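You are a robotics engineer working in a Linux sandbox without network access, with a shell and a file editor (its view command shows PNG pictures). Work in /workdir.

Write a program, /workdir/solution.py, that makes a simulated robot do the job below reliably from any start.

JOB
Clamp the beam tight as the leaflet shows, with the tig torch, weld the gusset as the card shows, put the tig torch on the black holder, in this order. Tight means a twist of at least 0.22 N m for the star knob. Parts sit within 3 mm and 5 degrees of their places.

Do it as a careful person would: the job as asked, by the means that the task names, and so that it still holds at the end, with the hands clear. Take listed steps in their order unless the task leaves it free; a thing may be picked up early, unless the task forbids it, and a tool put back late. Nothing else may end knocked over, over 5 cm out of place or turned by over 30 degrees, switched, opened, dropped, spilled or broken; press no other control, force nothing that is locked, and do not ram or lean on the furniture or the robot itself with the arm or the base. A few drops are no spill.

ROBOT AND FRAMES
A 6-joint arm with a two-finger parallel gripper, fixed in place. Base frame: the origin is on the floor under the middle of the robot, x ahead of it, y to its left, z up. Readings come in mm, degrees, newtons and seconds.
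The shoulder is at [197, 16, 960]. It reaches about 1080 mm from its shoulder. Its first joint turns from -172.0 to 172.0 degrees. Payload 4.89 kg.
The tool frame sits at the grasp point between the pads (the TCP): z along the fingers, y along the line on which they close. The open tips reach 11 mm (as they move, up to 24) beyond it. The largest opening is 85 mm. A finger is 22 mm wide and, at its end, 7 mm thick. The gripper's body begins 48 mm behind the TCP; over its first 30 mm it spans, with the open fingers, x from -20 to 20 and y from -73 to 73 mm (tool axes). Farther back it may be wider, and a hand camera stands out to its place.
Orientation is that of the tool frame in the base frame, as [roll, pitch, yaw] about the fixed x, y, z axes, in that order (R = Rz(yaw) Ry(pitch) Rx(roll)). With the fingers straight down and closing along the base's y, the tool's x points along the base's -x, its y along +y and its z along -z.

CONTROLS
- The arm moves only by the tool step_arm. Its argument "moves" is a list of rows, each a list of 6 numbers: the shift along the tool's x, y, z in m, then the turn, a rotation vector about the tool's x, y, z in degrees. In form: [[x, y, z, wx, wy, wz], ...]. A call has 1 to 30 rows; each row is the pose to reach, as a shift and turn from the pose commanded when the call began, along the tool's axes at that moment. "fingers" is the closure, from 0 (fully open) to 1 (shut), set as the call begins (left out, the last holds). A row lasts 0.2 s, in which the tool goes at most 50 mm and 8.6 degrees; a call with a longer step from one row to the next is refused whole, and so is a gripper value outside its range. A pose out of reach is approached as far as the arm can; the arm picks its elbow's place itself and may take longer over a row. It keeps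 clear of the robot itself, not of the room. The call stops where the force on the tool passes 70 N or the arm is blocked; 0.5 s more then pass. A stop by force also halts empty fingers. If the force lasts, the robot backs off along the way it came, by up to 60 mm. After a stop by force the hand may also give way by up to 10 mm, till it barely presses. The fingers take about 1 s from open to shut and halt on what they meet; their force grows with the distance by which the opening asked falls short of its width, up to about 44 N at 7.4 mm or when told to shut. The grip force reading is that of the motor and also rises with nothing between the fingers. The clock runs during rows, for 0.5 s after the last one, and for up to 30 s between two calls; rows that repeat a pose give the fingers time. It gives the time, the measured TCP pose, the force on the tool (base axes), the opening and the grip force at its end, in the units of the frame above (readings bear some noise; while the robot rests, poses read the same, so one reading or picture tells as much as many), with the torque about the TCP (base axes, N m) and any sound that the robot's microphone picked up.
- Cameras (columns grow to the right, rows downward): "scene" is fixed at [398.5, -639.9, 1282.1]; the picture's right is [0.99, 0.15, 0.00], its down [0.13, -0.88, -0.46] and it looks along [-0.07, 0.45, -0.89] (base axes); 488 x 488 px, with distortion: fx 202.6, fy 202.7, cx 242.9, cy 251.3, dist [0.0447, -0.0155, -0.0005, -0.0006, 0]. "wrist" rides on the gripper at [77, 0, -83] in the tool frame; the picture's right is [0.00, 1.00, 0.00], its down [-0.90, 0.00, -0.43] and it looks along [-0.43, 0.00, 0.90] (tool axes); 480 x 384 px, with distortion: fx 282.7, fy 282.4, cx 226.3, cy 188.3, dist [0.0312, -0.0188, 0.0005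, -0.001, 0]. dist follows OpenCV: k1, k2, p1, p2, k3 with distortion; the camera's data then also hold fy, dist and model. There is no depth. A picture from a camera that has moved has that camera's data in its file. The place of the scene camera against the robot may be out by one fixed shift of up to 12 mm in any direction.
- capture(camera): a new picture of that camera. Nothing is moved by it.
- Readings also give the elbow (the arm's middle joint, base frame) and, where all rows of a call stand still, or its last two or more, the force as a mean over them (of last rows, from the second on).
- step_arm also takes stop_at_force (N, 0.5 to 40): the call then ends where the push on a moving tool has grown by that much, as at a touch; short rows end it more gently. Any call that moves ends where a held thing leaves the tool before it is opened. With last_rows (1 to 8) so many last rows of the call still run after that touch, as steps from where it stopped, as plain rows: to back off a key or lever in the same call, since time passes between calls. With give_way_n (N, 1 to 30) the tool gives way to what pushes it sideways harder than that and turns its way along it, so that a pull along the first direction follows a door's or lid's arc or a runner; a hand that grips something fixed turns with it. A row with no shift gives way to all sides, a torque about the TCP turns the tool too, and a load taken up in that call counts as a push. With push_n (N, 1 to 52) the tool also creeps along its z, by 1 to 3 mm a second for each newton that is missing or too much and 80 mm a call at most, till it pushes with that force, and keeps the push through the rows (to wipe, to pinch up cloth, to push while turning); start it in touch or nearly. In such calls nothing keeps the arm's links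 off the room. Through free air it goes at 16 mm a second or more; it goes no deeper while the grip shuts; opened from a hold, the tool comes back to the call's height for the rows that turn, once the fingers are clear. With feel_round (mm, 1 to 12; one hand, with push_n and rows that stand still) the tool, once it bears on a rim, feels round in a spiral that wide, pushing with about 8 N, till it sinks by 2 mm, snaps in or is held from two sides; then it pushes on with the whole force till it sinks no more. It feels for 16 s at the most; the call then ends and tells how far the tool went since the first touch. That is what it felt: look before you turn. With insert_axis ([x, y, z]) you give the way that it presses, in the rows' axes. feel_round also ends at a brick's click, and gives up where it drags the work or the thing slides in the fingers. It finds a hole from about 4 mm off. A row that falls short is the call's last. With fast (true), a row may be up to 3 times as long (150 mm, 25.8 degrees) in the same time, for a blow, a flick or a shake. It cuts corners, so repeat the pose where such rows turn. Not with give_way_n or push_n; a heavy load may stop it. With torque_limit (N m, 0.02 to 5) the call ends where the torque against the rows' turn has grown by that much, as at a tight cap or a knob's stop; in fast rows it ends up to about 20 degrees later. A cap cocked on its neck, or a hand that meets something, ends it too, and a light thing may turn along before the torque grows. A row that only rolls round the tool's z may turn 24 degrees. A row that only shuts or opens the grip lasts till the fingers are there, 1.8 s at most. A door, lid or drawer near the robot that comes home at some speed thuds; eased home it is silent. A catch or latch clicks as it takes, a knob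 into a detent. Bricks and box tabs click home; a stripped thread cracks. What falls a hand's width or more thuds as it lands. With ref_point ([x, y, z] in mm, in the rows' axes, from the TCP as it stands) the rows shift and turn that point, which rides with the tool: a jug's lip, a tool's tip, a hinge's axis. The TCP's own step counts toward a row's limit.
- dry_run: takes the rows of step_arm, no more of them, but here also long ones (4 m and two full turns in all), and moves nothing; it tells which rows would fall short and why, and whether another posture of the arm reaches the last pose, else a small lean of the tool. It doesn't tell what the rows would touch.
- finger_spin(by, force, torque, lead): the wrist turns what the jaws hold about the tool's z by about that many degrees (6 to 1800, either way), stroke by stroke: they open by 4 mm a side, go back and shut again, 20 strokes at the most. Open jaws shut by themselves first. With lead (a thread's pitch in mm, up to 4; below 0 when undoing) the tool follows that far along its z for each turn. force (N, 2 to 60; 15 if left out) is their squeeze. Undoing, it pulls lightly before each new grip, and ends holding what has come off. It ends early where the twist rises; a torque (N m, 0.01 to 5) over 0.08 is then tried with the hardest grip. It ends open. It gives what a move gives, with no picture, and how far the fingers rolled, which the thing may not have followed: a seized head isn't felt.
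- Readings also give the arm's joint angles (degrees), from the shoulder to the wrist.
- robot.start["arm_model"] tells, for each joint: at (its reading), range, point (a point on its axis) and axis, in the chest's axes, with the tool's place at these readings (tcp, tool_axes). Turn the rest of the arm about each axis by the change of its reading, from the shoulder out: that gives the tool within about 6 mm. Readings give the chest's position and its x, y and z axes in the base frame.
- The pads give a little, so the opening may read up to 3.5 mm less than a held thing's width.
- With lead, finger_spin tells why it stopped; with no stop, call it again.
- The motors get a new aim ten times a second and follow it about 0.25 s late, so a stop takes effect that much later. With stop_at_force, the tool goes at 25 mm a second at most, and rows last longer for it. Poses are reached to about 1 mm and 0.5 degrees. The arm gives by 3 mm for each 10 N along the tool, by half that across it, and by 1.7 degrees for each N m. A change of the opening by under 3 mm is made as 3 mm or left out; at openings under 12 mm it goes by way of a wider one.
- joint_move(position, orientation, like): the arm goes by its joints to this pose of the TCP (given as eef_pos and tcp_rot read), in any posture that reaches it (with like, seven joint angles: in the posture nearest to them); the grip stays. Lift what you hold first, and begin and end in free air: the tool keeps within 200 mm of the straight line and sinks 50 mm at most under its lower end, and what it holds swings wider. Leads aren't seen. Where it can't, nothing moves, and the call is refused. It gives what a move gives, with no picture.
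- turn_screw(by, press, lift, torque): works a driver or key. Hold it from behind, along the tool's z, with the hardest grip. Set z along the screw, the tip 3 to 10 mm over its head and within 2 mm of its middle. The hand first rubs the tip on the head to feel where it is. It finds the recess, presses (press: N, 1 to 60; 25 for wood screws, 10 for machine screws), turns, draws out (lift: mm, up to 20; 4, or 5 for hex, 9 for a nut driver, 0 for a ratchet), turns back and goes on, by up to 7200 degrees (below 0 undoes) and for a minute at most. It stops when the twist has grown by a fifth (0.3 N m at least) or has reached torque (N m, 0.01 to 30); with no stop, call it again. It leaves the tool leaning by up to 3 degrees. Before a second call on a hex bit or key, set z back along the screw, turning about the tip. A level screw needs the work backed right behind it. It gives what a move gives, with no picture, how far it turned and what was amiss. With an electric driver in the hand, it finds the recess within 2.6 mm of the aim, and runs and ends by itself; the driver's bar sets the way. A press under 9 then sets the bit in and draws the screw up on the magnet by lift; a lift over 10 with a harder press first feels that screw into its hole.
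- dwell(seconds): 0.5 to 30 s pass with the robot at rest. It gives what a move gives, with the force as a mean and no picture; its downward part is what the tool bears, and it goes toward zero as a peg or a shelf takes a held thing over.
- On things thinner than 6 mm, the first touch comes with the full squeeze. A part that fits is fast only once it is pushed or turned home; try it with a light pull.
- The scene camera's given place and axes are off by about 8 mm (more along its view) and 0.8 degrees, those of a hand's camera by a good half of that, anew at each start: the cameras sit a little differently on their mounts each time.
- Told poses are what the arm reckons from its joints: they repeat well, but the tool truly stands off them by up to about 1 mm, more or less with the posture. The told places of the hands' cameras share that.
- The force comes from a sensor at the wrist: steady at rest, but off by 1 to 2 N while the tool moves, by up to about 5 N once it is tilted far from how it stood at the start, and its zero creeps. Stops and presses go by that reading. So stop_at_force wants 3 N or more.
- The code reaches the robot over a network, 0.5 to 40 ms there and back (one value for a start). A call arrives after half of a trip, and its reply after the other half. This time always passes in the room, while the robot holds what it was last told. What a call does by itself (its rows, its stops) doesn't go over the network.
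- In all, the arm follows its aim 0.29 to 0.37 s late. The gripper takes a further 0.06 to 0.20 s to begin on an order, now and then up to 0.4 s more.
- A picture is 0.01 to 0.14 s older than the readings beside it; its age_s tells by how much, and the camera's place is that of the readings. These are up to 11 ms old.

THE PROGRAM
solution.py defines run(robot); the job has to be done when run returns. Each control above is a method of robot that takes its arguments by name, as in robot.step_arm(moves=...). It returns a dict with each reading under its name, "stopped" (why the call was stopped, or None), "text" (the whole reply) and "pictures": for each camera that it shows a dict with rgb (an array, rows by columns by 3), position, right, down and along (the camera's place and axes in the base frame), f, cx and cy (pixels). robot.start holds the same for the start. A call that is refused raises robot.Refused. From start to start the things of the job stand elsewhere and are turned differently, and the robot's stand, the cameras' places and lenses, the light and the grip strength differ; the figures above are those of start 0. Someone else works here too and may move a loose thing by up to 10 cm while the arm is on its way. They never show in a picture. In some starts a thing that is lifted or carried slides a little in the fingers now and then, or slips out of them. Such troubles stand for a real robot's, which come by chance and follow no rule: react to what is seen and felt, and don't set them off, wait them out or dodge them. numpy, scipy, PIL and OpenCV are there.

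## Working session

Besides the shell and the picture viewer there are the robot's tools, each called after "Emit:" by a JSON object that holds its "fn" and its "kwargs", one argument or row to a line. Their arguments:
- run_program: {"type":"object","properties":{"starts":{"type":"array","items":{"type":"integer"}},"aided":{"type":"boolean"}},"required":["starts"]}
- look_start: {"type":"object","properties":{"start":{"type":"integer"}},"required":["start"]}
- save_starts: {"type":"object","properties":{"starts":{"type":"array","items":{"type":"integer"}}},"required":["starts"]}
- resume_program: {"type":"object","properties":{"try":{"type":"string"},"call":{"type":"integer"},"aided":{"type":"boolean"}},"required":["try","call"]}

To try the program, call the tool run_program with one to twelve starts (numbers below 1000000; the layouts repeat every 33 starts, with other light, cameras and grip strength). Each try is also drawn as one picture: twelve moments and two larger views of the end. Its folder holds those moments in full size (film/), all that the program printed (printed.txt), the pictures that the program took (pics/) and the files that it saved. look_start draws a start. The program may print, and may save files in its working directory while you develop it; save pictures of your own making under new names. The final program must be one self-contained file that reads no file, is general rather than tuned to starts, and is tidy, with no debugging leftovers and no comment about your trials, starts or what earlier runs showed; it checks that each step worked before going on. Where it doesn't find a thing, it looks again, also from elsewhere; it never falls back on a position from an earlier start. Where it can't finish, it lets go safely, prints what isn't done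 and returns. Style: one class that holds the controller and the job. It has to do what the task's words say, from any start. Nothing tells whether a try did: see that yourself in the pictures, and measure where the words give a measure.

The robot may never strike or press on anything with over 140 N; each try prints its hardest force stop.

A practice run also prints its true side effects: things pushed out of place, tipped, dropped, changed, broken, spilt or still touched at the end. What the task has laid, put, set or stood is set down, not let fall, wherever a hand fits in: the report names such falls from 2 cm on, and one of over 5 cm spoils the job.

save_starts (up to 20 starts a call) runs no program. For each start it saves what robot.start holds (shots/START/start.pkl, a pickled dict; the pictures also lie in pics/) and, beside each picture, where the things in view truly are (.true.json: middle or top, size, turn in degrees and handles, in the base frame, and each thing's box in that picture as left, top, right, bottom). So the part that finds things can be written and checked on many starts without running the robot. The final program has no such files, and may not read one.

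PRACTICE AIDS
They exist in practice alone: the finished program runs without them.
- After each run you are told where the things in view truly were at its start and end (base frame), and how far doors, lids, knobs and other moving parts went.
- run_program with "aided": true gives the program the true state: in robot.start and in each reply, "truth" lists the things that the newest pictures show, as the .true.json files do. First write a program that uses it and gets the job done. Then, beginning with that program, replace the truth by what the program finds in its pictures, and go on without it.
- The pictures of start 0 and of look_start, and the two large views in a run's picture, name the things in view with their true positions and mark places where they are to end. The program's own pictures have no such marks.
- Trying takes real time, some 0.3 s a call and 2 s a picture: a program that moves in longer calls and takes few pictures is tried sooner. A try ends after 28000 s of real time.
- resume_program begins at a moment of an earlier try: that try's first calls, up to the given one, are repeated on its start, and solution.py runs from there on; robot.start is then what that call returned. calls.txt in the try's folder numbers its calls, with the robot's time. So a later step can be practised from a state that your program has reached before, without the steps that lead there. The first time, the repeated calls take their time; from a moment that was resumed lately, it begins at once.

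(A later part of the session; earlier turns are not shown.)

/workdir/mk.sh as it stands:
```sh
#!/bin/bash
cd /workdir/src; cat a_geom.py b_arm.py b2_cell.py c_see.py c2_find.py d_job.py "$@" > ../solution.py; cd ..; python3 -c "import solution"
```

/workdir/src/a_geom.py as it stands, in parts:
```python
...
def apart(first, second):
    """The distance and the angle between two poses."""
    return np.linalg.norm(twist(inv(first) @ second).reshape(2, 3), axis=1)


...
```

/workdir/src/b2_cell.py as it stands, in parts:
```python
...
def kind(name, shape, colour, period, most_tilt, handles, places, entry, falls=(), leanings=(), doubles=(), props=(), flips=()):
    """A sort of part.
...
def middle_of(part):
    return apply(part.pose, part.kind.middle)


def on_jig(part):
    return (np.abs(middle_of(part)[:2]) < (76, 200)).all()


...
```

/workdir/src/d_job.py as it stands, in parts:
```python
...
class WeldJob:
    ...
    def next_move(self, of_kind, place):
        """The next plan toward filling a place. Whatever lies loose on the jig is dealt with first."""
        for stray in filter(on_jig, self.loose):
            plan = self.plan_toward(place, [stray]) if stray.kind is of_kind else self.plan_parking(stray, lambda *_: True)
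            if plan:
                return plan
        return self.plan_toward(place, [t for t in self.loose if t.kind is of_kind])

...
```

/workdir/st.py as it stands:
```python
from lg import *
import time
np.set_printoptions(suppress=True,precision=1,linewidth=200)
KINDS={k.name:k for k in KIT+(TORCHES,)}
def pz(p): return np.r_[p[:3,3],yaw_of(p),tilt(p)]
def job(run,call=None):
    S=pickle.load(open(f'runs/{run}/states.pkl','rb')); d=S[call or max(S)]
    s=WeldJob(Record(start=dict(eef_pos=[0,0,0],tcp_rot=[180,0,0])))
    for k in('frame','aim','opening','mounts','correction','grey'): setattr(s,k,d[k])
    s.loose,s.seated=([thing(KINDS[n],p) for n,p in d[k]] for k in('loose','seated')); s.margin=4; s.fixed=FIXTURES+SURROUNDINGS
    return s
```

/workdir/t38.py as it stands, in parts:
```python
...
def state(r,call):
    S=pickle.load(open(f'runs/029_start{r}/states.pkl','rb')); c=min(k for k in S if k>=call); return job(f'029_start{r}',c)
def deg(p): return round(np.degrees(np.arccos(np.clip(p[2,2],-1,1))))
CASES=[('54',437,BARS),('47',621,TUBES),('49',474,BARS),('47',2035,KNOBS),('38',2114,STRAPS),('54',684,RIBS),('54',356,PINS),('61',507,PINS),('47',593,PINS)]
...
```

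```bash
cd /workdir && cat src/c2_find.py; cat t38.py; cat par.sh; cat t9.py
```

```text
CELL, LAYER, DIRECTIONS = 1.5, 3, 8
PINCH = shift(z=12)


def bench_grey(views):
    """The colour that the bench has in these pictures."""
    grid = level_grid(-240, 180, -480, 560, BENCH, 12)
    seen = np.vstack([sample(v.image, project(v, grid))[sample(v.free, project(v, grid)) > 0.99] for v in views])
    return np.median(seen / np.maximum(seen.mean(1, keepdims=True), 0.01), 0)


def likeness(rgb, colour, grey):
    """How near pixels come to a colour, from 0 to 1. A glint counts as shiny metal."""
    red, green, blue = np.moveaxis(np.log(np.maximum(rgb / grey, 0.02)), -1, 0)
    near = np.exp(-((red - green - colour[0]) / colour[2]) ** 2 - ((blue - green - colour[1]) / colour[3]) ** 2)
    return np.where((colour is SHINY) & (blue > 0.33), 1, near * (green > -1.7)).astype(np.float32)


def level_maps(views, area, z, colour, grey):
    """How well the views agree, at each cell of a level, on an edge of each direction and on a colour."""
    grid = level_grid(*area, z, CELL)
    total, weights = np.zeros((DIRECTIONS + 1, *grid.shape[:2]), np.float32), np.full(grid.shape[:2], 0.3, np.float32)
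    for view in views:
        local = apply(inv(view.pose), grid[::8, ::8])
        inside = np.argwhere(sample(view.free, pixels(view, local)) * (local[..., 2] < 480) > 0) * 8
        if not len(inside):
            continue
        patch = tuple(slice(max(lo - 8, 0), hi + 8) for lo, hi in zip(inside.min(0), inside.max(0)))
        local = apply(inv(view.pose), grid[patch])
        uv = pixels(view, local)
        level = sample(view.image, uv)
        weight = sample(view.free, uv) * np.minimum(300 / np.linalg.norm(local, axis=2), 1).astype(np.float32) ** 3
        dx, dy = (cv2.Sobel(level, -1, *order, scale=1 / 8) for order in ((0, 1), (1, 0)))
        xx, yy, xy = (cv2.transform(a * b, np.ones((1, 3))) for a, b in ((dx, dx), (dy, dy), (dx, dy)))
        energy = xx + yy + 1e-9
        strength = weight * np.sqrt(energy) / (np.sqrt(energy) + 0.04)
        for k, angle in enumerate(np.arange(DIRECTIONS) * 2 * np.pi / DIRECTIONS):
            across = 0.5 + (0.5 * (yy - xx) * float(np.cos(angle)) - xy * float(np.sin(angle))) / energy
            total[k][patch] += strength * (across * across) ** 2
        total[-1][patch] += weight * likeness(cv2.blur(level, (2, 2)), colour, grey.astype(np.float32))
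        weights[patch] += weight
    return np.round(255 * total / weights).astype(np.uint8)


def top_edges(shape):
    """60 samples of the level edges that show from above, shared fairly between their directions."""
    s = facing(shape, np.array([0, 0, 5000.0]))[0]
    s = s[np.abs(s[:, 5]) < 0.6]
    group = np.round(np.arctan2(s[:, 4], s[:, 3]) / np.pi * 4).astype(int) % 4
    share = np.cumsum(np.bincount(group)[group] ** -0.5)
    return s[np.searchsorted(share, (np.arange(60) + 0.5) / 60 * share[-1])]


def border_for(of_kind):
    """By how many cells the maps have to reach beyond the area in which a part's middle may be."""
    return int((1.25 * of_kind.reach + 8) / CELL)


def guesses(levels, area, of_kind, rest, floors, most):
    """The poses at which a part, lying in one way on one of these floors, best matches the maps of the levels."""
    s = top_edges(placed(of_kind.shape, rest))
    inner = s[:, :3] - 3 * unit((s[:, 6:9] + s[:, 9:12]) * [1, 1, 0])
    solid = np.flatnonzero(np.abs(s[:, 6:9] + s[:, 9:12]).sum(1) > 0.1)[::2]
    layers, border = np.round(s[:, 2] / LAYER).astype(int), border_for(of_kind)
    maps = {k: np.stack([levels(k + round(floor / LAYER)) for floor in floors], -1) for k in set(layers)}
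    rows, columns = np.array(maps[layers[0]].shape[1:3]) - 2 * border

    def added(chosen, channels, points):
        total = np.zeros((rows, columns, len(floors)), np.uint16)
        for k, channel, (i, j) in zip(chosen, channels, np.round(points[:, :2] / CELL).astype(int) + border):
            total += maps[k][channel, i:i + rows, j:j + columns]
        return total * np.float32(1 / 255 / len(points))

    best, best_yaw = np.zeros((2, rows, columns, len(floors)), np.float32)
    for yaw in np.arange(0, 360 if tilt(rest) > 0.1 else of_kind.period, min(170 / of_kind.reach, 15)):
        ways = np.round((np.degrees(np.arctan2(s[:, 4], s[:, 3])) + yaw) / 180 * DIRECTIONS).astype(int) % DIRECTIONS
        edges = added(layers, ways, apply(turn(z=yaw), s[:, :3]))
        score = edges * (0.2 + added(layers[solid], [-1] * len(solid), apply(turn(z=yaw), inner[solid])))
        best_yaw[score > best] = yaw
        best = np.maximum(best, score)
    return [(best[i, j, k], flat(area[0] + i * CELL, area[2] + j * CELL, floors[k], best_yaw[i, j, k]) @ rest)
            for i, j, k in peaks(best, 0.1, (11, 11, 1), most)]


def without(view, bodies, outlines=()):
    """The view with these bodies, and the edges of those outlines, masked out."""
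    mask = np.zeros(view.free.shape, np.uint8)
    for corners in (c for body in bodies for c in body.corners):
        local = apply(inv(view.pose), corners)
        if local[:, 2].min() > 10:
            cv2.fillConvexPoly(mask, cv2.convexHull(pixels(view, local).round().astype(np.int32)), 1)
    for shape in outlines:
        local = apply(inv(view.pose), facing(shape, view.pose[:3, 3])[0][:, :3])
        for uv in pixels(view, local[local[:, 2] > 10]).round().astype(int).tolist():
            cv2.circle(mask, uv, 1, 1, -1)
    return Record(**{**vars(view), "free": view.free * (1 - cv2.dilate(mask, np.ones((3, 3))))})


def clear_of(view, points, blockers):
    """Which points the view shows."""
    local = apply(inv(view.pose), points)
    shown = (sample(view.free, pixels(view, local)[None])[0] > 0.99) & (local[:, 2] > 20)
    shown[shown] = ~hidden(points[shown], view.pose[:3, 3], blockers, 0.0)
    return shown


def best_views(views, points, count):
    """The views that show these points largest."""
    merits = [clear_of(v, points, ()) @ np.linalg.norm(points - v.pose[:3, 3], axis=1) ** -2.0 for v in views]
    return {k for k in np.argsort(merits)[-count:] if merits[k] > 0.1 * max(merits)}


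def examine(views, of_kind, pose, spread, others, grey, reaches=(5, 4, 2.5, 1.5, 1.5)):
    """Fits a part to the best views, and rates how well its edges and its colour are borne out."""
    middle, inner = apply(pose, of_kind.middle), apply(pose, of_kind.inner)
    pieces = [inner[of_kind.inner[:, 1] * side > 120] for side in (1, -1)] if of_kind.long else []
    views = [views[k] for k in best_views(views, inner, 5 - len(pieces)).union(*(best_views(views, p, 3) for p in pieces))]
    blockers = [planes for planes, _, _ in solids_near(others, middle - of_kind.reach - 70, middle + of_kind.reach + 70)]
    fit = fit_pose(views, of_kind.shape, pose, shift(*middle), spread, blockers, reaches)
    top = apply(fit.pose, of_kind.inner[inner[:, 2] >= np.percentile(inner[:, 2], 75 * (of_kind is PINS))])
    colours = [sample(v.image, project(v, top)[None])[0][clear_of(v, top, blockers)] for v in views]
    fit.colour = likeness(np.vstack(colours + [np.zeros((1, 3))]), of_kind.colour, grey).mean()
    fit.merit = (fit.seen > 15) * fit.support * (0.5 + fit.colour)
    fit.sure = fit.merit > 0.42
    return fit


def leeway(of_kind, pose, rise=0.0, rock=0.0):
    """How far a part may be off a pose: three shifts and three turns."""
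    swing = min(150 / of_kind.reach, 10)
    return [3, 3, rise, rock * swing, rock * swing, 0 if of_kind is PINS and not fallen(pose) else swing]


def by_its_ends(views, shape, pose):
    """The pose of a long part, moved along its length to where its ends show best."""
    ends = shape_of(shape.samples[np.abs(shape.samples[:, 1]) > 145], shape.solids, shape.corners)
    views = [views[k] for y in (-160, 160) for k in best_views(views, apply(pose, [(0, y - 20, 12), (0, y + 20, 12)]), 3)]
    fits = [fit_pose(views, ends, pose @ shift(y=y), pose, [0, 4, 0, 0, 0, 0], reaches=(4, 2, 1.5)) for y in range(-24, 25, 6)]
    return max(fits, key=lambda f: f.support).pose


def refined(views, of_kind, pose, others, grey):
    """The fit of a part as it lies on the level, or tilted where it leans or that is clearly better."""
    leaning = np.abs(pose[2, :3]).max() < 0.9999
    level = examine(views, of_kind, pose, leeway(of_kind, pose, 1 + 2 * leaning, leaning), others, grey)
    if level.support < 0.27:
        return level
    if of_kind.long:
        level = examine(views, of_kind, by_its_ends(views, of_kind.shape, level.pose), leeway(of_kind, pose, 1.0), others, grey)
    tilted = examine(views, of_kind, level.pose, leeway(of_kind, pose, 3.0, 1.0), others, grey)
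    if leaning:
        tilted.merit -= 0.06
        return tilted
    hover = lowest(of_kind.shape, level.pose) - BENCH
    if hover < 1.3:
        level = examine(views, of_kind, shift(z=-hover) @ level.pose, leeway(of_kind, pose), others, grey, reaches=(2, 1.5))
    better = tilted.support > level.support + 0.1 and lowest(of_kind.shape, tilted.pose) > BENCH - 1.5
    return tilted if better and apart(tilted.pose, level.pose)[1] > (1.5 if of_kind.long else 6) else level


def truest(views, of_kind, fit, others, grey):
    """Of a fit and its doubles, the one for which the pictures hold most evidence."""
    fits = [examine(views, of_kind, fit.pose @ double, leeway(of_kind, fit.pose), others, grey, (3, 1.5, 1.5)) for double in of_kind.doubles]
    return max([fit] + fits, key=lambda f: (f.support - 0.4) * f.seen)


def fit_held(view, shape, hold, spread=(1, 0.1, 1, 0, 2, 0), reaches=(2.5, 1.5, 1.5)):
    """Refines the pose of a shape in the tool frame."""
    fit = fit_pose([view], shape, view.tool @ hold, view.tool @ PINCH, spread, (), reaches)
    fit.hold = inv(view.tool) @ fit.pose
    return fit


def landmarks(view, shape, hold):
    """The fit of those edges of a held part that show well and would betray a slide, or None if they are too few."""
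    rough = fit_held(view, shape, hold, np.ones(6), (4, 2.5, 1.5))
    found = edge_matches(view, shape, inv(view.pose) @ rough.pose, (), 2.0)
    if found is None:
        return None
    keep = (found.contrast > 0.6) & (np.abs(found.offset) < 1.2) & (np.abs(found.samples[:, 3:6] @ hold[1, :3]) > 0.45)
    marks = shape_of(found.samples[keep], shape.solids, shape.corners)
    fit = fit_held(view, marks, rough.hold)
    return Record(shape=marks, **vars(fit)) if fit.seen > 5 else None


def slide_in_hand(view, marks):
    """How a held part has slid and swung between the pads since its landmarks were noted, or None if it hasn't."""
    best = fit_held(view, marks.shape, marks.hold)
    most = best.support + 0.15
    swings = {side * angle for angle in (0, 4, 8, 13, 19, 26, 34, 43) for side in (1, -1)}
    for (x, z), swing in product(((0, 0), (0, 4), (3, 0), (-3, 0)), swings):
        fit = fit_held(view, marks.shape, shift(x, 0, z) @ about(PINCH[:3, 3], turn(y=swing)) @ marks.hold, reaches=(5, 3, 1.5, 1.5))
        merit = fit.support - np.abs(twist(inv(PINCH) @ fit.hold @ inv(marks.hold) @ PINCH)) @ [0.01, 0, 0.005, 0, 0.003, 0]
        if merit > most and fit.seen > 0.6 * marks.seen:
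            best, most = fit, merit
    corners = np.vstack(marks.shape.corners)
    moved = np.linalg.norm(apply(best.hold, corners) - apply(marks.hold, corners), axis=1).max()
    return untwist(twist(best.hold @ inv(marks.hold)) * [1, 0, 1, 0, 1, 0]) if best.support > 0.3 and moved > 2 else None


def dimmed(view):
    """The view without glints, which drown the faint outline of a lying pin."""
    local = cv2.medianBlur(np.clip(128 * view.image, 0, 255).astype(np.uint8), 41) / np.float32(128)
    return Record(**{**vars(view), "edges": np.minimum(view.image, 1.1 * local)})


def overlap(part, shapes):
    """How deep a part lies in the shapes. The spigot of a pin in a hole doesn't count."""
    inner = part.kind.inner
    if part.kind is PINS and np.linalg.norm(SOCKETS - part.pose[:2, 3], axis=1).min() < 3:
        inner = inner[inner[:, 2] > 16]
    return -clearance(apply(part.pose, inner), shapes, 2.0)


def likeliest(options, of_kind, count, each):
    """The poses of the count best guesses, with no more than each of them at one spot."""
    poses, spots = [], np.zeros((0, 3))
    for _, pose in sorted(options, key=lambda guess: -guess[0]):
        spot = apply(pose, of_kind.middle)
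        if len(poses) < count and (np.linalg.norm((spots - spot)[:, :2], axis=1) < 15).sum() < each:
            poses, spots = poses + [pose], np.vstack([spots, spot])
    return poses


def find_parts(views, area, wanted, known, grey, anywhere=False):
    """Finds the wanted parts (a list of kinds) besides the known things.

    As a rule they are taken to lie on the bench; with anywhere they may as well lean, or lie on other things.
    """
    found, bodies, outlines = [], [t.body for t in known], [PIN_RACK, BAR_RACK, BENCH_TOP]
    if anywhere:
        views, blockers = [without(v, [], outlines + bodies + [JIG, RINGS, HOLDER]) for v in views], FIXTURES + bodies
    else:
        views, blockers = [without(v, bodies + [JIG, HOLDER], outlines) for v in views], []
    for of_kind, upright in product((TORCHES, STRAPS, KNOBS, GUSSETS, TUBES, BARS, RIBS, PINS), (False,) if anywhere else (True, False)):
        missing = sum(k is of_kind for k in wanted) - sum(t.kind is of_kind for t in found)
        if missing <= 0:
            continue
        clean = [without(v, [t.body for t in found]) for v in views]
        dim = lru_cache(None)(lambda: [dimmed(v) for v in clean])
        mapped = np.add(area, border_for(of_kind) * CELL * np.array([-1, 1, -1, 1]))
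        levels = lru_cache(None)(lambda k: level_maps(clean, mapped, k * LAYER, of_kind.colour, grey))
        rests = attitudes(of_kind) if anywhere else of_kind.rests[:1] if upright else of_kind.rests[1:]
        floors = np.arange(BENCH, 40, 6) if anywhere else [BENCH] + [BENCH + 5] * (of_kind is PINS and upright)
        options = [g for rest in rests for g in guesses(levels, area, of_kind, rest, floors, 2 * missing + 4)]
        fits = [refined(dim() if of_kind is PINS and fallen(pose) else clean, of_kind, pose, blockers, grey)
                for pose in likeliest(options, of_kind, 2 * missing + (26 if anywhere else 7), 12)]
        for fit in fits:
            fit.merit -= 0.1 * max(overlap(thing(of_kind, fit.pose), [*FIXTURES, PLACARDS, WELDER]) - 3, 0)
        for fit in sorted(fits, key=lambda f: -f.merit):
            part, others = thing(of_kind, fit.pose, anywhere), [t.body for t in known + found]
            height = lowest(of_kind.shape, fit.pose) - BENCH
            borne = height > -3 and (height < 3 or overlap(part, FIXTURES + others) > -8)
            apart_from_others = overlap(part, others) < 4 and clearance(middle_of(part)[None], others) > -2
            good = missing and fit.merit > 0.42 and borne and apart_from_others
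            if DEBUG: DEBUG('   ', of_kind.name, apply(fit.pose, of_kind.middle).round(), round(np.degrees(np.arccos(np.clip(fit.pose[2, 2], -1, 1)))), round(yaw_of(fit.pose @ turn(y=-90 * (tilt(fit.pose) > 10)))), f'{fit.support:.2f} {fit.colour:.2f} {fit.seen:.0f}', round(fit.merit, 2), good)
            if good:
                found.append(thing(of_kind, truest(clean, of_kind, fit, blockers, grey).pose, True) if anywhere else part)
                missing -= 1
    return found
DEBUG = None
from st import *
import sys
def state(r,call):
    S=pickle.load(open(f'runs/029_start{r}/states.pkl','rb')); c=min(k for k in S if k>=call); return job(f'029_start{r}',c)
def deg(p): return round(np.degrees(np.arccos(np.clip(p[2,2],-1,1))))
CASES=[('54',437,BARS),('47',621,TUBES),('49',474,BARS),('47',2035,KNOBS),('38',2114,STRAPS),('54',684,RIBS),('54',356,PINS),('61',507,PINS),('47',593,PINS)]
if __name__=='__main__':
  for r,c,k in CASES:
    s=state(r,c); parts=[t for t in s.loose if t.kind is k]; parts=[t for t in parts if on_jig(t)] or parts
    for t in parts[:1]:
        shapes=s.obstacles(but=t); G=list(grips(t,(0,) if k.long else (0,15,-15,30,-30),5)); t0=time.time()
        rooms=np.array([min(s.room(g.tool,g.width+5,shapes),s.headroom(g.tool,g.width+5,shapes)) if s.joints(g.tool) is not None else -99 for g in G if not g.skew])
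        own=np.array([hand_clearance(g.tool,g.width+5,[t.body]) for g in G if not g.skew])
        print(r,c,k.name,middle_of(t).round(),deg(t.pose),'up',t.pose[2,:3].round(2).tolist(),'yaxis',t.pose[:3,1].round(2).tolist(),'grips',len(rooms),'best',np.sort(np.minimum(rooms,own))[-3:],'ok',sum(bool(s.taking(t,g,shapes)) for g in G),f'{time.time()-t0:.0f}s',flush=True)
#!/bin/bash
(python3 $1 2 31 0 10 11 13 17 > /tmp/a.txt 2>&1 &  python3 $1 20 21 24 30 34 36 37 > /tmp/b.txt 2>&1; wait; cat /tmp/a.txt /tmp/b.txt)
from t7 import *
find_parts.__globals__['DEBUG']=print if len(sys.argv)==2 else None
out={}
for s in map(int,sys.argv[1:]):
    V=views_of(s,('cal','survey')); T=uniq(truth_of(s)); t0=time.time(); grey=bench_grey(V)
    F=find_parts(V,area,[k for k in KIT for _ in k.places],[thing(TORCHES,TORCH_HOME)],grey)
    o=[]
    for t in F:
        c=apply(t.pose,t.kind.middle); d=min([(c-u['p'] for u in T if u['name'] in NAMES and NAMES[u['name']][0] is t.kind)][0],key=np.linalg.norm)
        o.append(f'{t.kind.name[:3]} {np.linalg.norm(d):.1f}'+(f'/t{tilt(t.pose):.0f}' if tilt(t.pose)>1.5 else ''))
    print(s,len(F),' '.join(o),round(time.time()-t0),flush=True)
    pickle.dump([(t.kind.name,t.pose) for t in F],open(f'v/found{s}.pkl','wb'))
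```

```bash
cd /workdir && export OMP_NUM_THREADS=1 && time ./par.sh t9.py; cat tp.py | head -40
```

```text
2 15 str 0.6 str 0.9 sta 0.5 sta 0.2 gus 0.6 squ 0.4 fla 0.4 rib 0.6 rib 0.4 pin 0.5 pin 0.2 pin 0.7 pin 0.2 pin 0.5 pin 2.0/t84 14
31 15 str 1.7 str 1.8 sta 1.3 sta 1.4 gus 1.9 squ 1.4 fla 1.6 rib 1.7 rib 1.3 pin 1.3 pin 1.0 pin 1.8 pin 1.2 pin 1.5 pin 0.4/t87 12
0 15 str 1.5 str 1.4 sta 1.7 sta 2.3 gus 1.9 squ 2.0 fla 2.1 rib 2.1 rib 2.7 pin 1.9 pin 2.4 pin 2.5 pin 2.7 pin 2.4 pin 2.9 9
10 15 str 1.3 str 1.3 sta 0.8 sta 1.6 gus 0.9 squ 7.0 fla 1.0 rib 1.3 rib 0.6 pin 1.4 pin 1.1 pin 1.0 pin 0.5 pin 0.9 pin 2.0/t90 13
11 14 str 1.4 str 1.1 sta 1.6 sta 1.6 gus 1.6 squ 1.8 fla 1.7 rib 1.6 pin 1.7 pin 1.7 pin 1.8 pin 1.6 pin 1.7 pin 1.3/t90 15
13 15 str 1.4 str 1.3 sta 1.7 sta 0.7 gus 0.9 squ 1.2 fla 1.2 rib 0.7 rib 1.0 pin 0.6 pin 0.9 pin 1.3 pin 0.4 pin 0.7 pin 0.8/t90 13
17 15 str 0.7 str 1.0 sta 1.3 sta 1.2 gus 0.6 squ 1.3 fla 1.2 rib 0.9 rib 0.9 pin 1.3 pin 0.9 pin 0.9 pin 1.3 pin 0.9 pin 1.1 8
20 15 str 0.9 str 1.4 sta 1.3 sta 1.5 gus 0.7 squ 1.3 fla 1.2 rib 1.0 rib 1.0 pin 1.4 pin 1.5 pin 1.1 pin 1.2 pin 1.5 pin 2.4/t82 13
21 15 str 0.9 str 1.5 sta 0.8 sta 0.8 gus 1.5 squ 1.0 fla 0.8 rib 1.4 rib 0.7 pin 0.7 pin 1.6 pin 1.5 pin 1.4 pin 1.5 pin 1.6 9
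24 15 str 1.0 str 0.8 sta 0.6 sta 0.7 gus 1.0 squ 0.9 fla 1.2 rib 0.7 rib 1.1 pin 0.7 pin 1.1 pin 1.1 pin 1.5 pin 1.0 pin 0.6/t90 12
30 15 str 1.3 str 1.4 sta 1.5 sta 1.0 gus 0.7 squ 1.0 fla 1.2 rib 1.3 rib 1.3 pin 1.3 pin 1.2 pin 1.1 pin 1.5 pin 1.0 pin 1.2/t90 13
34 14 str 1.2 str 1.1 sta 1.4 sta 0.8 gus 1.3 squ 1.6 fla 3.3/t5 rib 1.4 rib 1.5 pin 1.3 pin 1.6 pin 1.3 pin 1.4 pin 1.9 12
36 15 str 0.5 str 0.6 sta 0.6 sta 0.5 gus 0.7 squ 1.0 fla 1.5 rib 0.2 rib 0.5 pin 1.4 pin 0.2 pin 0.5 pin 0.6 pin 0.7 pin 0.6 9
37 15 str 1.4 str 0.9 sta 0.6 sta 0.8 gus 1.0 squ 0.8 fla 0.9 rib 0.7 rib 0.5 pin 0.8 pin 0.7 pin 0.3 pin 0.7 pin 0.9 pin 1.0/t90 13
from lg import *
import time,os
NAMES={'locating pin':(PINS,22.5,0),'short square tube':(TUBES,12.5,90),'flat bar':(BARS,12.5,90),'channel rib':(RIBS,12.5,0),'gusset':(GUSSETS,13,90),'clamp strap':(STRAPS,6,0),'star knob':(KNOBS,12.5,0)}
K={k.name:k for k in KIT}
def make(s):
    O,a,R,T=layout(s); F=flat(*O,758,np.degrees(a))
    j=WeldJob(Record(start=dict(eef_pos=[0,0,0],tcp_rot=[180,0,0]))); j.frame=F; j.aim=hand(0,0,150,0); j.fixed=FIXTURES+SURROUNDINGS
    j.loose=[thing(TORCHES,TORCH_HOME)]
    f=[f'v/found{x}.pkl' for x in (s,s+33) if os.path.exists(f'v/found{x}.pkl')]
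    if f: j.loose+=[thing(K[n],p) for n,p in pickle.load(open(f[0],'rb'))]
    else:
        for t in T:
            if t['name'] in NAMES:
                k,h,b=NAMES[t['name']]; p=apply(inv(F),t['centre']); th=thing(k,flat(*(p-[0,0,h]),t['yaw']-np.degrees(a)+b))
                if not any(np.linalg.norm(u.pose[:3,3]-th.pose[:3,3])<4 for u in j.loose): j.loose.append(th)
    return j
def lean(t): return f'{tilt(t):.0f}'
def sim(s):
    j=make(s); o=[]; t0=time.time(); miss=[k.name for k in j.missing()]
    for k in KIT+(TORCHES,):
        for place in sorted(k.places,key=lambda p:-np.linalg.norm((j.frame@p)[:2,3]-SHOULDER[:2])):
            if not any(t.kind is k for t in j.loose): continue
            for _ in range(5):
                t1=time.time(); p=j.next_move(k,place)
                if p is None:
                    o.append(f'FAIL {k.name} {[middle_of(t).round() for t in j.loose if t.kind is k]}'); j.forget([t for t in j.loose if t.kind is k][0]); j.seated.append(thing(k,place)); break
                dt=time.time()-t1
                if p.grip is None:
                    o.append(f'PUSH {p.part.kind.name}{middle_of(p.part)[:2].round()} by {(p.place-p.part.pose)[:2,3].round()} l{lean(p.start)} c{p.cost:.1f} {dt:.0f}s'); j.forget(p.part); j.loose.append(thing(p.part.kind,p.place)); continue
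                j.opening=min(j.opening,p.opening); r1=j.route(shift(z=HOVER)@p.grip.tool); j.opening=p.grip.width
                j.forget(p.part); j.load=Record(kind=p.part.kind,hold=p.grip.hold); j.aim=shift(z=32)@p.grip.tool
                r2=j.route(j.over(p.place,k.entry+12)); j.opening=p.release
                if r1 is None or r2 is None: o.append(f'NOROUTE {k.name} {r1 is None} {r2 is None}')
                j.aim=shift(z=HOVER)@p.place@inv(p.grip.hold); j.load=None; j.forget(p.part)
                if p.parking or p.cost>1.5 or dt>5: o.append(f'{"PARK " if p.parking else ""}{p.part.kind.name}{middle_of(p.part)[:2].round()} c{p.cost:.1f} l{lean(p.grip.tool)}/{lean(j.aim)} sk{p.grip.skew} gap{(p.opening-p.grip.width)/2:.1f} {dt:.0f}s')
                (j.loose if p.parking else j.seated).append(thing(p.part.kind,p.place))
                if not p.parking and p.part.kind is k: break
    print(s,f'{time.time()-t0:.0f}s',miss or '',' | '.join(o),flush=True)
if __name__=='__main__':
    for s in map(int,sys.argv[1:]): sim(s)
real	1m25.708s
user	2m45.619s
sys	0m1.264s
```

```bash
cd /workdir && export OMP_NUM_THREADS=1 && (python3 tp.py $(seq 0 2 32) > /tmp/a.txt 2>&1 & python3 tp.py $(seq 1 2 31) > /tmp/b.txt 2>&1; wait; cat /tmp/a.txt /tmp/b.txt | sort -n | cut -c1-420)
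```

```text
0 5s  flat bar[-101.  -80.] c5.4 l10/10 sk0 gap7.0 1s | PUSH strap[-231. -320.] by [  0. 120.] l0 c3.8 2s
1 3s ['pin'] strap[ -62. -273.] c2.2 l20/20 sk0 gap2.5 0s
2 6s  pin[-98.  76.] c9.5 l30/54 sk0 gap7.0 1s | square tube[-173.  108.] c2.0 l10/10 sk0 gap4.5 0s | PUSH strap[ -79. -309.] by [ 17. -10.] l0 c2.9 2s | PARK star knob[  44. -343.] c3.1 l35/35 sk0 gap7.0 0s
3 3s  star knob[-209. -286.] c2.0 l0/0 sk0 gap7.0 0s
4 9s  PARK pin[115. 193.] c0.0 l0/0 sk0 gap7.0 1s | pin[-120.  350.] c6.6 l50/40 sk0 gap7.0 1s | strap[  44. -404.] c2.1 l30/30 sk0 gap7.0 1s | PUSH strap[-101. -214.] by [-20.  35.] l0 c3.2 2s | PARK star knob[ 133. -315.] c6.7 l35/35 sk0 gap7.0 2s
5 4s ['strap'] PARK star knob[157. -38.] c2.9 l20/20 sk0 gap7.0 0s
6 3s ['pin'] PARK star knob[ 141. -332.] c1.4 l25/25 sk0 gap7.0 0s
7 4s  flat bar[-35. 224.] c2.5 l0/0 sk0 gap3.0 0s
8 5s  PUSH strap[ -84. -256.] by [ 17. -10.] l0 c3.0 2s
9 4s  
10 4s  pin[-10. 234.] c9.1 l30/60 sk0 gap2.5 1s
11 6s ['rib'] PARK pin[101. 126.] c0.1 l0/0 sk0 gap7.0 1s | pin[ 60. 530.] c7.7 l30/60 sk0 gap7.0 0s | flat bar[-39. 218.] c6.5 l20/20 sk0 gap3.0 1s | PARK star knob[ 133. -331.] c0.5 l15/15 sk0 gap7.0 0s
12 4s  strap[ -84. -276.] c4.5 l20/20 sk0 gap2.5 1s
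13 4s  pin[ 35. 438.] c7.6 l30/60 sk0 gap7.0 1s | strap[  87. -239.] c2.2 l30/30 sk0 gap7.0 0s | PARK star knob[148. -52.] c0.1 l5/5 sk0 gap7.0 0s | PARK star knob[  -9. -437.] c0.2 l8/8 sk0 gap7.0 0s
14 6s  PUSH rib[169. 140.] by [-20.   0.] l0 c3.2 2s
15 4s  rib[124. 314.] c1.9 l10/10 sk0 gap2.5 1s | PARK star knob[  74. -357.] c0.1 l5/5 sk0 gap7.0 0s
16 2s ['pin', 'pin'] 
17 3s  PARK star knob[  63. -295.] c1.2 l23/23 sk0 gap7.0 0s
18 14s  flat bar[-94. -34.] c7.5 l0/0 sk0 gap3.0 2s | strap[ -78. -277.] c2.2 l30/30 sk0 gap7.0 1s | PUSH strap[ 193. -346.] by [-35.  20.] l20 c3.6 8s
19 2s ['star knob'] 
20 6s  PARK pin[-98.  24.] c0.3 l10/2 sk0 gap7.0 2s | pin[-180.  470.] c7.1 l40/50 sk0 gap7.0 1s
21 3s  PARK rib[136. 343.] c2.2 l23/23 sk0 gap7.0 1s | PARK star knob[ 151. -104.] c0.6 l15/15 sk0 gap7.0 0s
22 40s  PARK strap[  98. -317.] c2.7 l18/18 sk15 gap10.3 11s | PARK star knob[ -46. -261.] c0.0 l0/0 sk0 gap7.0 14s | PUSH strap[-103. -267.] by [ 52. -30.] l0 c3.4 12s
23 6s  PUSH strap[ -71. -219.] by [  0. -20.] l10 c3.2 3s
24 12s  PARK pin[107.  74.] c0.2 l0/0 sk0 gap7.0 3s | pin[150.  20.] c6.8 l50/40 sk0 gap7.0 1s | PARK rib[ 82. 232.] c3.7 l23/23 sk0 gap7.0 3s | strap[ -73. -335.] c2.1 l20/20 sk0 gap4.5 0s
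25 2s  
26 2s  PARK star knob[  88. -239.] c0.1 l2/2 sk0 gap7.0 0s
27 6s  PUSH strap[-227. -297.] by [  0. 120.] l0 c4.1 2s | PARK star knob[  68. -391.] c0.7 l12/12 sk0 gap7.0 0s
28 4s ['star knob'] 
29 2s ['pin'] 
30 7s  PARK pin[102. 438.] c0.3 l0/0 sk0 gap7.0 1s | pin[-90. 530.] c7.1 l40/50 sk0 gap7.0 1s | PUSH strap[  78. -366.] by [-87.  50.] l30 c5.0 2s | PARK star knob[  89. -265.] c1.6 l15/15 sk0 gap7.0 0s
31 9s  PARK pin[-171.  139.] c0.1 l0/3 sk0 gap7.0 2s | pin[-120.  500.] c7.1 l40/50 sk0 gap7.0 1s | flat bar[-102. -128.] c2.4 l20/20 sk0 gap3.0 1s | PARK strap[ 106. -261.] c7.2 l38/37 sk30 gap15.1 2s | PARK star knob[ -21. -271.] c0.1 l5/5 sk0 gap7.0 0s
32 13s ['pin'] PUSH strap[-100. -385.] by [ 35. -20.] l0 c3.0 11s
```

```bash
cd /workdir && export OMP_NUM_THREADS=1 && cat > t39.py <<'E'
from t38 import *
for r,c,k in CASES:
    s=state(r,c); parts=[t for t in s.loose if t.kind is k]; parts=[t for t in parts if on_jig(t)] or parts
    place=next(p for p in k.places if not any(t.kind is k and apart(t.pose,p)[0]<5 for t in s.seated))
    for w in (False,True):
        for t in s.loose: t.wedged=w and t.kind is k
        t0=time.time(); p=s.next_move(k,place)
        print(r,c,k.name,middle_of(parts[0]).round(),deg(parts[0].pose),'wedged',w,None if p is None else (p.part.kind.name,middle_of(p.part).round().tolist(),'drag' if p.grip is None else ('park' if p.parking else 'seat'),round(p.cost,1)),f'{time.time()-t0:.0f}s',flush=True)
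        if p: break
E
timeout 560 python3 t39.py
```

```text
54 437 flat bar [42. -1. 27.] 25 wedged False ('flat bar', [42.0, -1.0, 27.0], 'seat', np.float64(5.5)) 0s
47 621 square tube [-47.  -2.  18.] 38 wedged False ('square tube', [-47.0, -2.0, 18.0], 'seat', np.float64(6.0)) 0s
49 474 flat bar [128.   4.  -5.] 57 wedged False ('flat bar', [128.0, 4.0, -5.0], 'park', np.float64(5.8)) 0s
47 2035 star knob [ 4. 75. 16.] 87 wedged False ('square tube', [-47.0, -2.0, 18.0], 'park', np.float64(14.3)) 14s
38 2114 strap [  11. -116.   26.] 83 wedged False ('strap', [90.0, -245.0, -12.0], 'seat', np.float64(1.0)) 152s
54 684 rib [  6. -78.  12.] 91 wedged False ('flat bar', [42.0, -1.0, 27.0], 'park', np.float64(5.5)) 0s
54 356 pin [-152. -279.   32.] 41 wedged False None 9s
54 356 pin [-152. -279.   32.] 41 wedged True None 28s
61 507 pin [209. 342.   4.] 0 wedged False None 6s
61 507 pin [209. 342.   4.] 0 wedged True None 7s
47 593 pin [218. 171.   2.] 20 wedged False None 11s
47 593 pin [218. 171.   2.] 20 wedged True None 11s
```

```bash
cd /workdir && cp -r src src_bak4 && ./mk.sh dev.py && cat src/dev.py | head -110
```

```text
import pickle,time,traceback
np.set_printoptions(suppress=True,linewidth=200,precision=1)
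NAMES={'locating pin':(PINS,22.5,0),'short square tube':(TUBES,12.5,90),'flat bar':(BARS,12.5,90),'channel rib':(RIBS,12.5,0),'gusset':(GUSSETS,13,90),'clamp strap':(STRAPS,6,0),'star knob':(KNOBS,12.5,0)}
KINDS={k.name:k for k in KIT+(TORCHES,)}
def pz(p): return np.r_[p[:3,3],yaw_of(p),np.degrees(np.arccos(np.clip(p[2,2],-1,1)))]
class Dev(WeldJob):
    def __init__(s,robot):
        super().__init__(robot); s.log=[]; s.tag=''; s.truth=robot.start.get('truth'); s.ncall=0; s.states={}
        class R:
            def __getattr__(_,k):
                f=getattr(robot,k)
                if not callable(f) or k=='Refused': return f
                def g(**a):
                    o=f(**a); s.ncall+=1
                    if k=='capture': s.truth=o.get('truth'); s.pic=o['pictures'][a['camera']]
                    elif k!='step_arm' or o['stopped'] and "row's line" not in o['text'] or 'push_n' in a or 'heard' in o['text'] or 'sound' in o['text'] or 'reach' in o['text']: s.say('   reply',k,' | '.join(l for l in o['text'].split('\n') if not l.startswith(('chest','elbow','joint','t:','wrist_torque','grip_f'))))
                    return o
                return g
        s.robot=R(); s.out=open('dev.txt','w')
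        g=globals(); ex,rf=examine,refined
        g['DEBUG']=lambda *a:s.say(' .',*a) if s.tag.startswith('loc') and float(a[5].split()[0])>0.3 else None
        def ex2(views,k,pose,*a,**kw):
            f=ex(views,k,pose,*a,**kw); s.fit=(pose,f); return f
        g['examine']=ex2
    def say(s,*a): print(f'[{s.ncall} t={s.reply["t"]:.0f}]',*a,file=s.out,flush=True)
    def fitmsg(s,frame=None):
        p,f=s.fit; d=twist(inv(p)@f.pose); return f'd{d} sup {f.support:.2f} col {f.colour:.2f} seen {f.seen:.0f}'
    def look(s):
        v=super().look()
        s.log.append(dict(tag=s.tag,call=s.ncall,pic=s.pic,pose=v.pose,tool=v.tool,opening=v.opening,frame=s.frame,truth=s.truth,hold=s.load.hold if s.load else None,part=getattr(s,'cur',None),things=[(t.kind.name,t.pose) for t in s.things()]))
        return v
    def checkpoint(s):
        s.states[s.ncall]=dict(frame=s.frame,aim=s.aim,opening=s.opening,mounts=s.mounts[:40],correction=s.correction,grey=s.grey,loose=[(t.kind.name,t.pose) for t in s.loose],seated=[(t.kind.name,t.pose) for t in s.seated])
    def restore(s,d):
        for k in('frame','aim','opening','mounts','correction','grey'): setattr(s,k,d[k])
        s.loose,s.seated=([thing(KINDS[n],p) for n,p in d[k]] for k in('loose','seated')); s.margin=4; s.fixed=FIXTURES+SURROUNDINGS
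    def dump(s): pickle.dump(s.log,open('log.pkl','wb')); pickle.dump(s.states,open('states.pkl','wb'))
    def calibrate(s):
        if RESUME: s.restore(RESUME); return None
        s.tag='cal'; v=super().calibrate(); s.say('cal',twist(s.correction),twist(s.frame)); return v
    def survey(s,views=(),upset=False):
        if views is None: return
        s.tag='survey'; t0=time.time(); super().survey(views,upset); s.say('survey missing',[k.name for k in s.missing()],[(t.kind.name,pz(t.pose)) for t in s.loose if tilt(t.pose)>3],round(time.time()-t0))
    def install(s,k,place):
        if any(t.kind is k and apart(t.pose,place)[0]<3 for t in s.seated): return
        s.checkpoint(); s.say('=====',k.name,place[:2,3]); return super().install(k,place)
    def weld(s):
        s.checkpoint(); s.say('===== weld'); return super().weld()
    def next_move(s,k,place):
        t0=time.time(); p=super().next_move(k,place)
        if p and p.grip is None: s.say('plan PUSH',pz(p.part.pose),pz(p.place),pz(p.start),f'c{p.cost:.1f} {time.time()-t0:.0f}s')
        elif p: s.say('plan','PARK '+str(pz(p.place)) if p.parking else '',p.part.kind.name,pz(p.part.pose),f'c{p.cost:.1f} lean {tilt(p.grip.tool):.0f}/{tilt(p.place@inv(p.grip.hold)):.0f} skew {p.grip.skew} open {p.opening:.0f}/{p.release:.0f} {time.time()-t0:.0f}s')
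        return p
    def locate(s,part):
        s.tag='loc '+part.kind.name; s.cur=(part.kind.name,part.pose); old=list(s.loose); t0=time.time(); r=super().locate(part)
        new=[t for t in s.loose if not any(t is o for o in old)]
        s.say('locate',part.kind.name,pz(part.pose),'->',f'm{r.measured}' if r and r.measured else 'WIDE','upset' if part.upset else '',[pz(t.pose) for t in new],f'{time.time()-t0:.0f}s',s.fitmsg()); return r
    def sight(s,part,spread):
        s.cur=(part.kind.name,part.pose); f=super().sight(part,spread); s.say(' ',s.tag,s.fitmsg()); return f
    def take(s,plan):
        s.tag='hover '+plan.part.kind.name; r=super().take(plan)
        s.say('  take',r,s.reply['width'],*(('hold dev',twist(s.load.hold@inv(plan.grip.hold))) if r else ())); return r
    def true_hold(s):
        L=s.load; mid=apply(s.frame@s.tool()@L.hold,L.kind.middle)
        c=[t for t in s.truth or () if 'centre' in t and np.linalg.norm(np.array(t['centre'])-mid)<40 and (NAMES.get(t['name'],[TORCHES if 'torch' in t['name'] else None])[0] is L.kind)]
        return f"true {(s.frame@s.tool())[:3,:3].T@(np.array(c[0]['centre'])-mid)} tilt {c[0]['tilt']}/{tilt(s.tool()@L.hold):.0f}" if c else ''
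    def slid(s):
        s.tag='held '+s.load.kind.name; h=s.load.hold
        if s.load.kind.long: s.look()
        r=super().slid(); s.say('  held',twist(s.load.hold@inv(h)),f'w {s.reply["width"]}',s.true_hold(),'CHANGED' if r else ''); return r
    def fingers(s,o):
        super().fingers(o)
        if o==0 and s.tag.startswith('hover'): s.tag='grasped'+s.tag[5:]
    def rise(s,h,*a):
        if s.load and s.tag.startswith('grasped'):
            if s.load.kind.long: s.look()
            m=s.load.marks; s.say('  grasped',f'sup {m.support:.2f} n {m.seen:.0f}' if m else 'nomarks',f'w {s.reply["width"]}',s.true_hold()); s.tag='lift'
        return super().rise(h,*a)
    def seam_brightness(s):
        s.tag='seam'; b=super().seam_brightness(); s.say('  seam',(b*100).round().astype(int).tolist()); return b
    def touch(s,*a):
        r=super().touch(*a); s.say('  touch',a,r,s.reply.get('mean force'),(s.tool()@s.load.hold@TORCH_HEAD)[:3,3]); return r
    def tighten(s,place):
        r=super().tighten(place); s.say('  TIGHT',r,'h %.1f'%s.height(place)); return r
    def feel(s,goal,step,force):
        r=super().feel(goal,step,force)
        if not r: s.say('   felt at',(s.tool()-goal)[:3,3],'F',s.frame[:3,:3].T@s.reply['wrist_force'],'T',(s.frame[:3,:3].T@s.reply['wrist_torque']*100).round())
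        return r
    def lower(s,place,enough):
        r=super().lower(place,enough); s.say('  lower',r,twist(inv(place)@s.tool()@s.load.hold)); return r
    def sits(s,part):
        s.tag='sits '+part.kind.name; r=super().sits(part)
        if not r or s.log[-1]['call']!=s.ncall or s.opening==85: s.say('  SITS',r,s.fitmsg())
        return r
    def put_torch_back(s,plan):
        super().put_torch_back(plan); s.tag='end'; s.look_at(((-10,0,25),150,0,0),((-10,0,25),260,0,-20))
RESUME=None
def run(robot):
    a=Dev(robot)
    try: a.run()
    except Exception: a.say(traceback.format_exc()); raise
    finally: a.dump()
```

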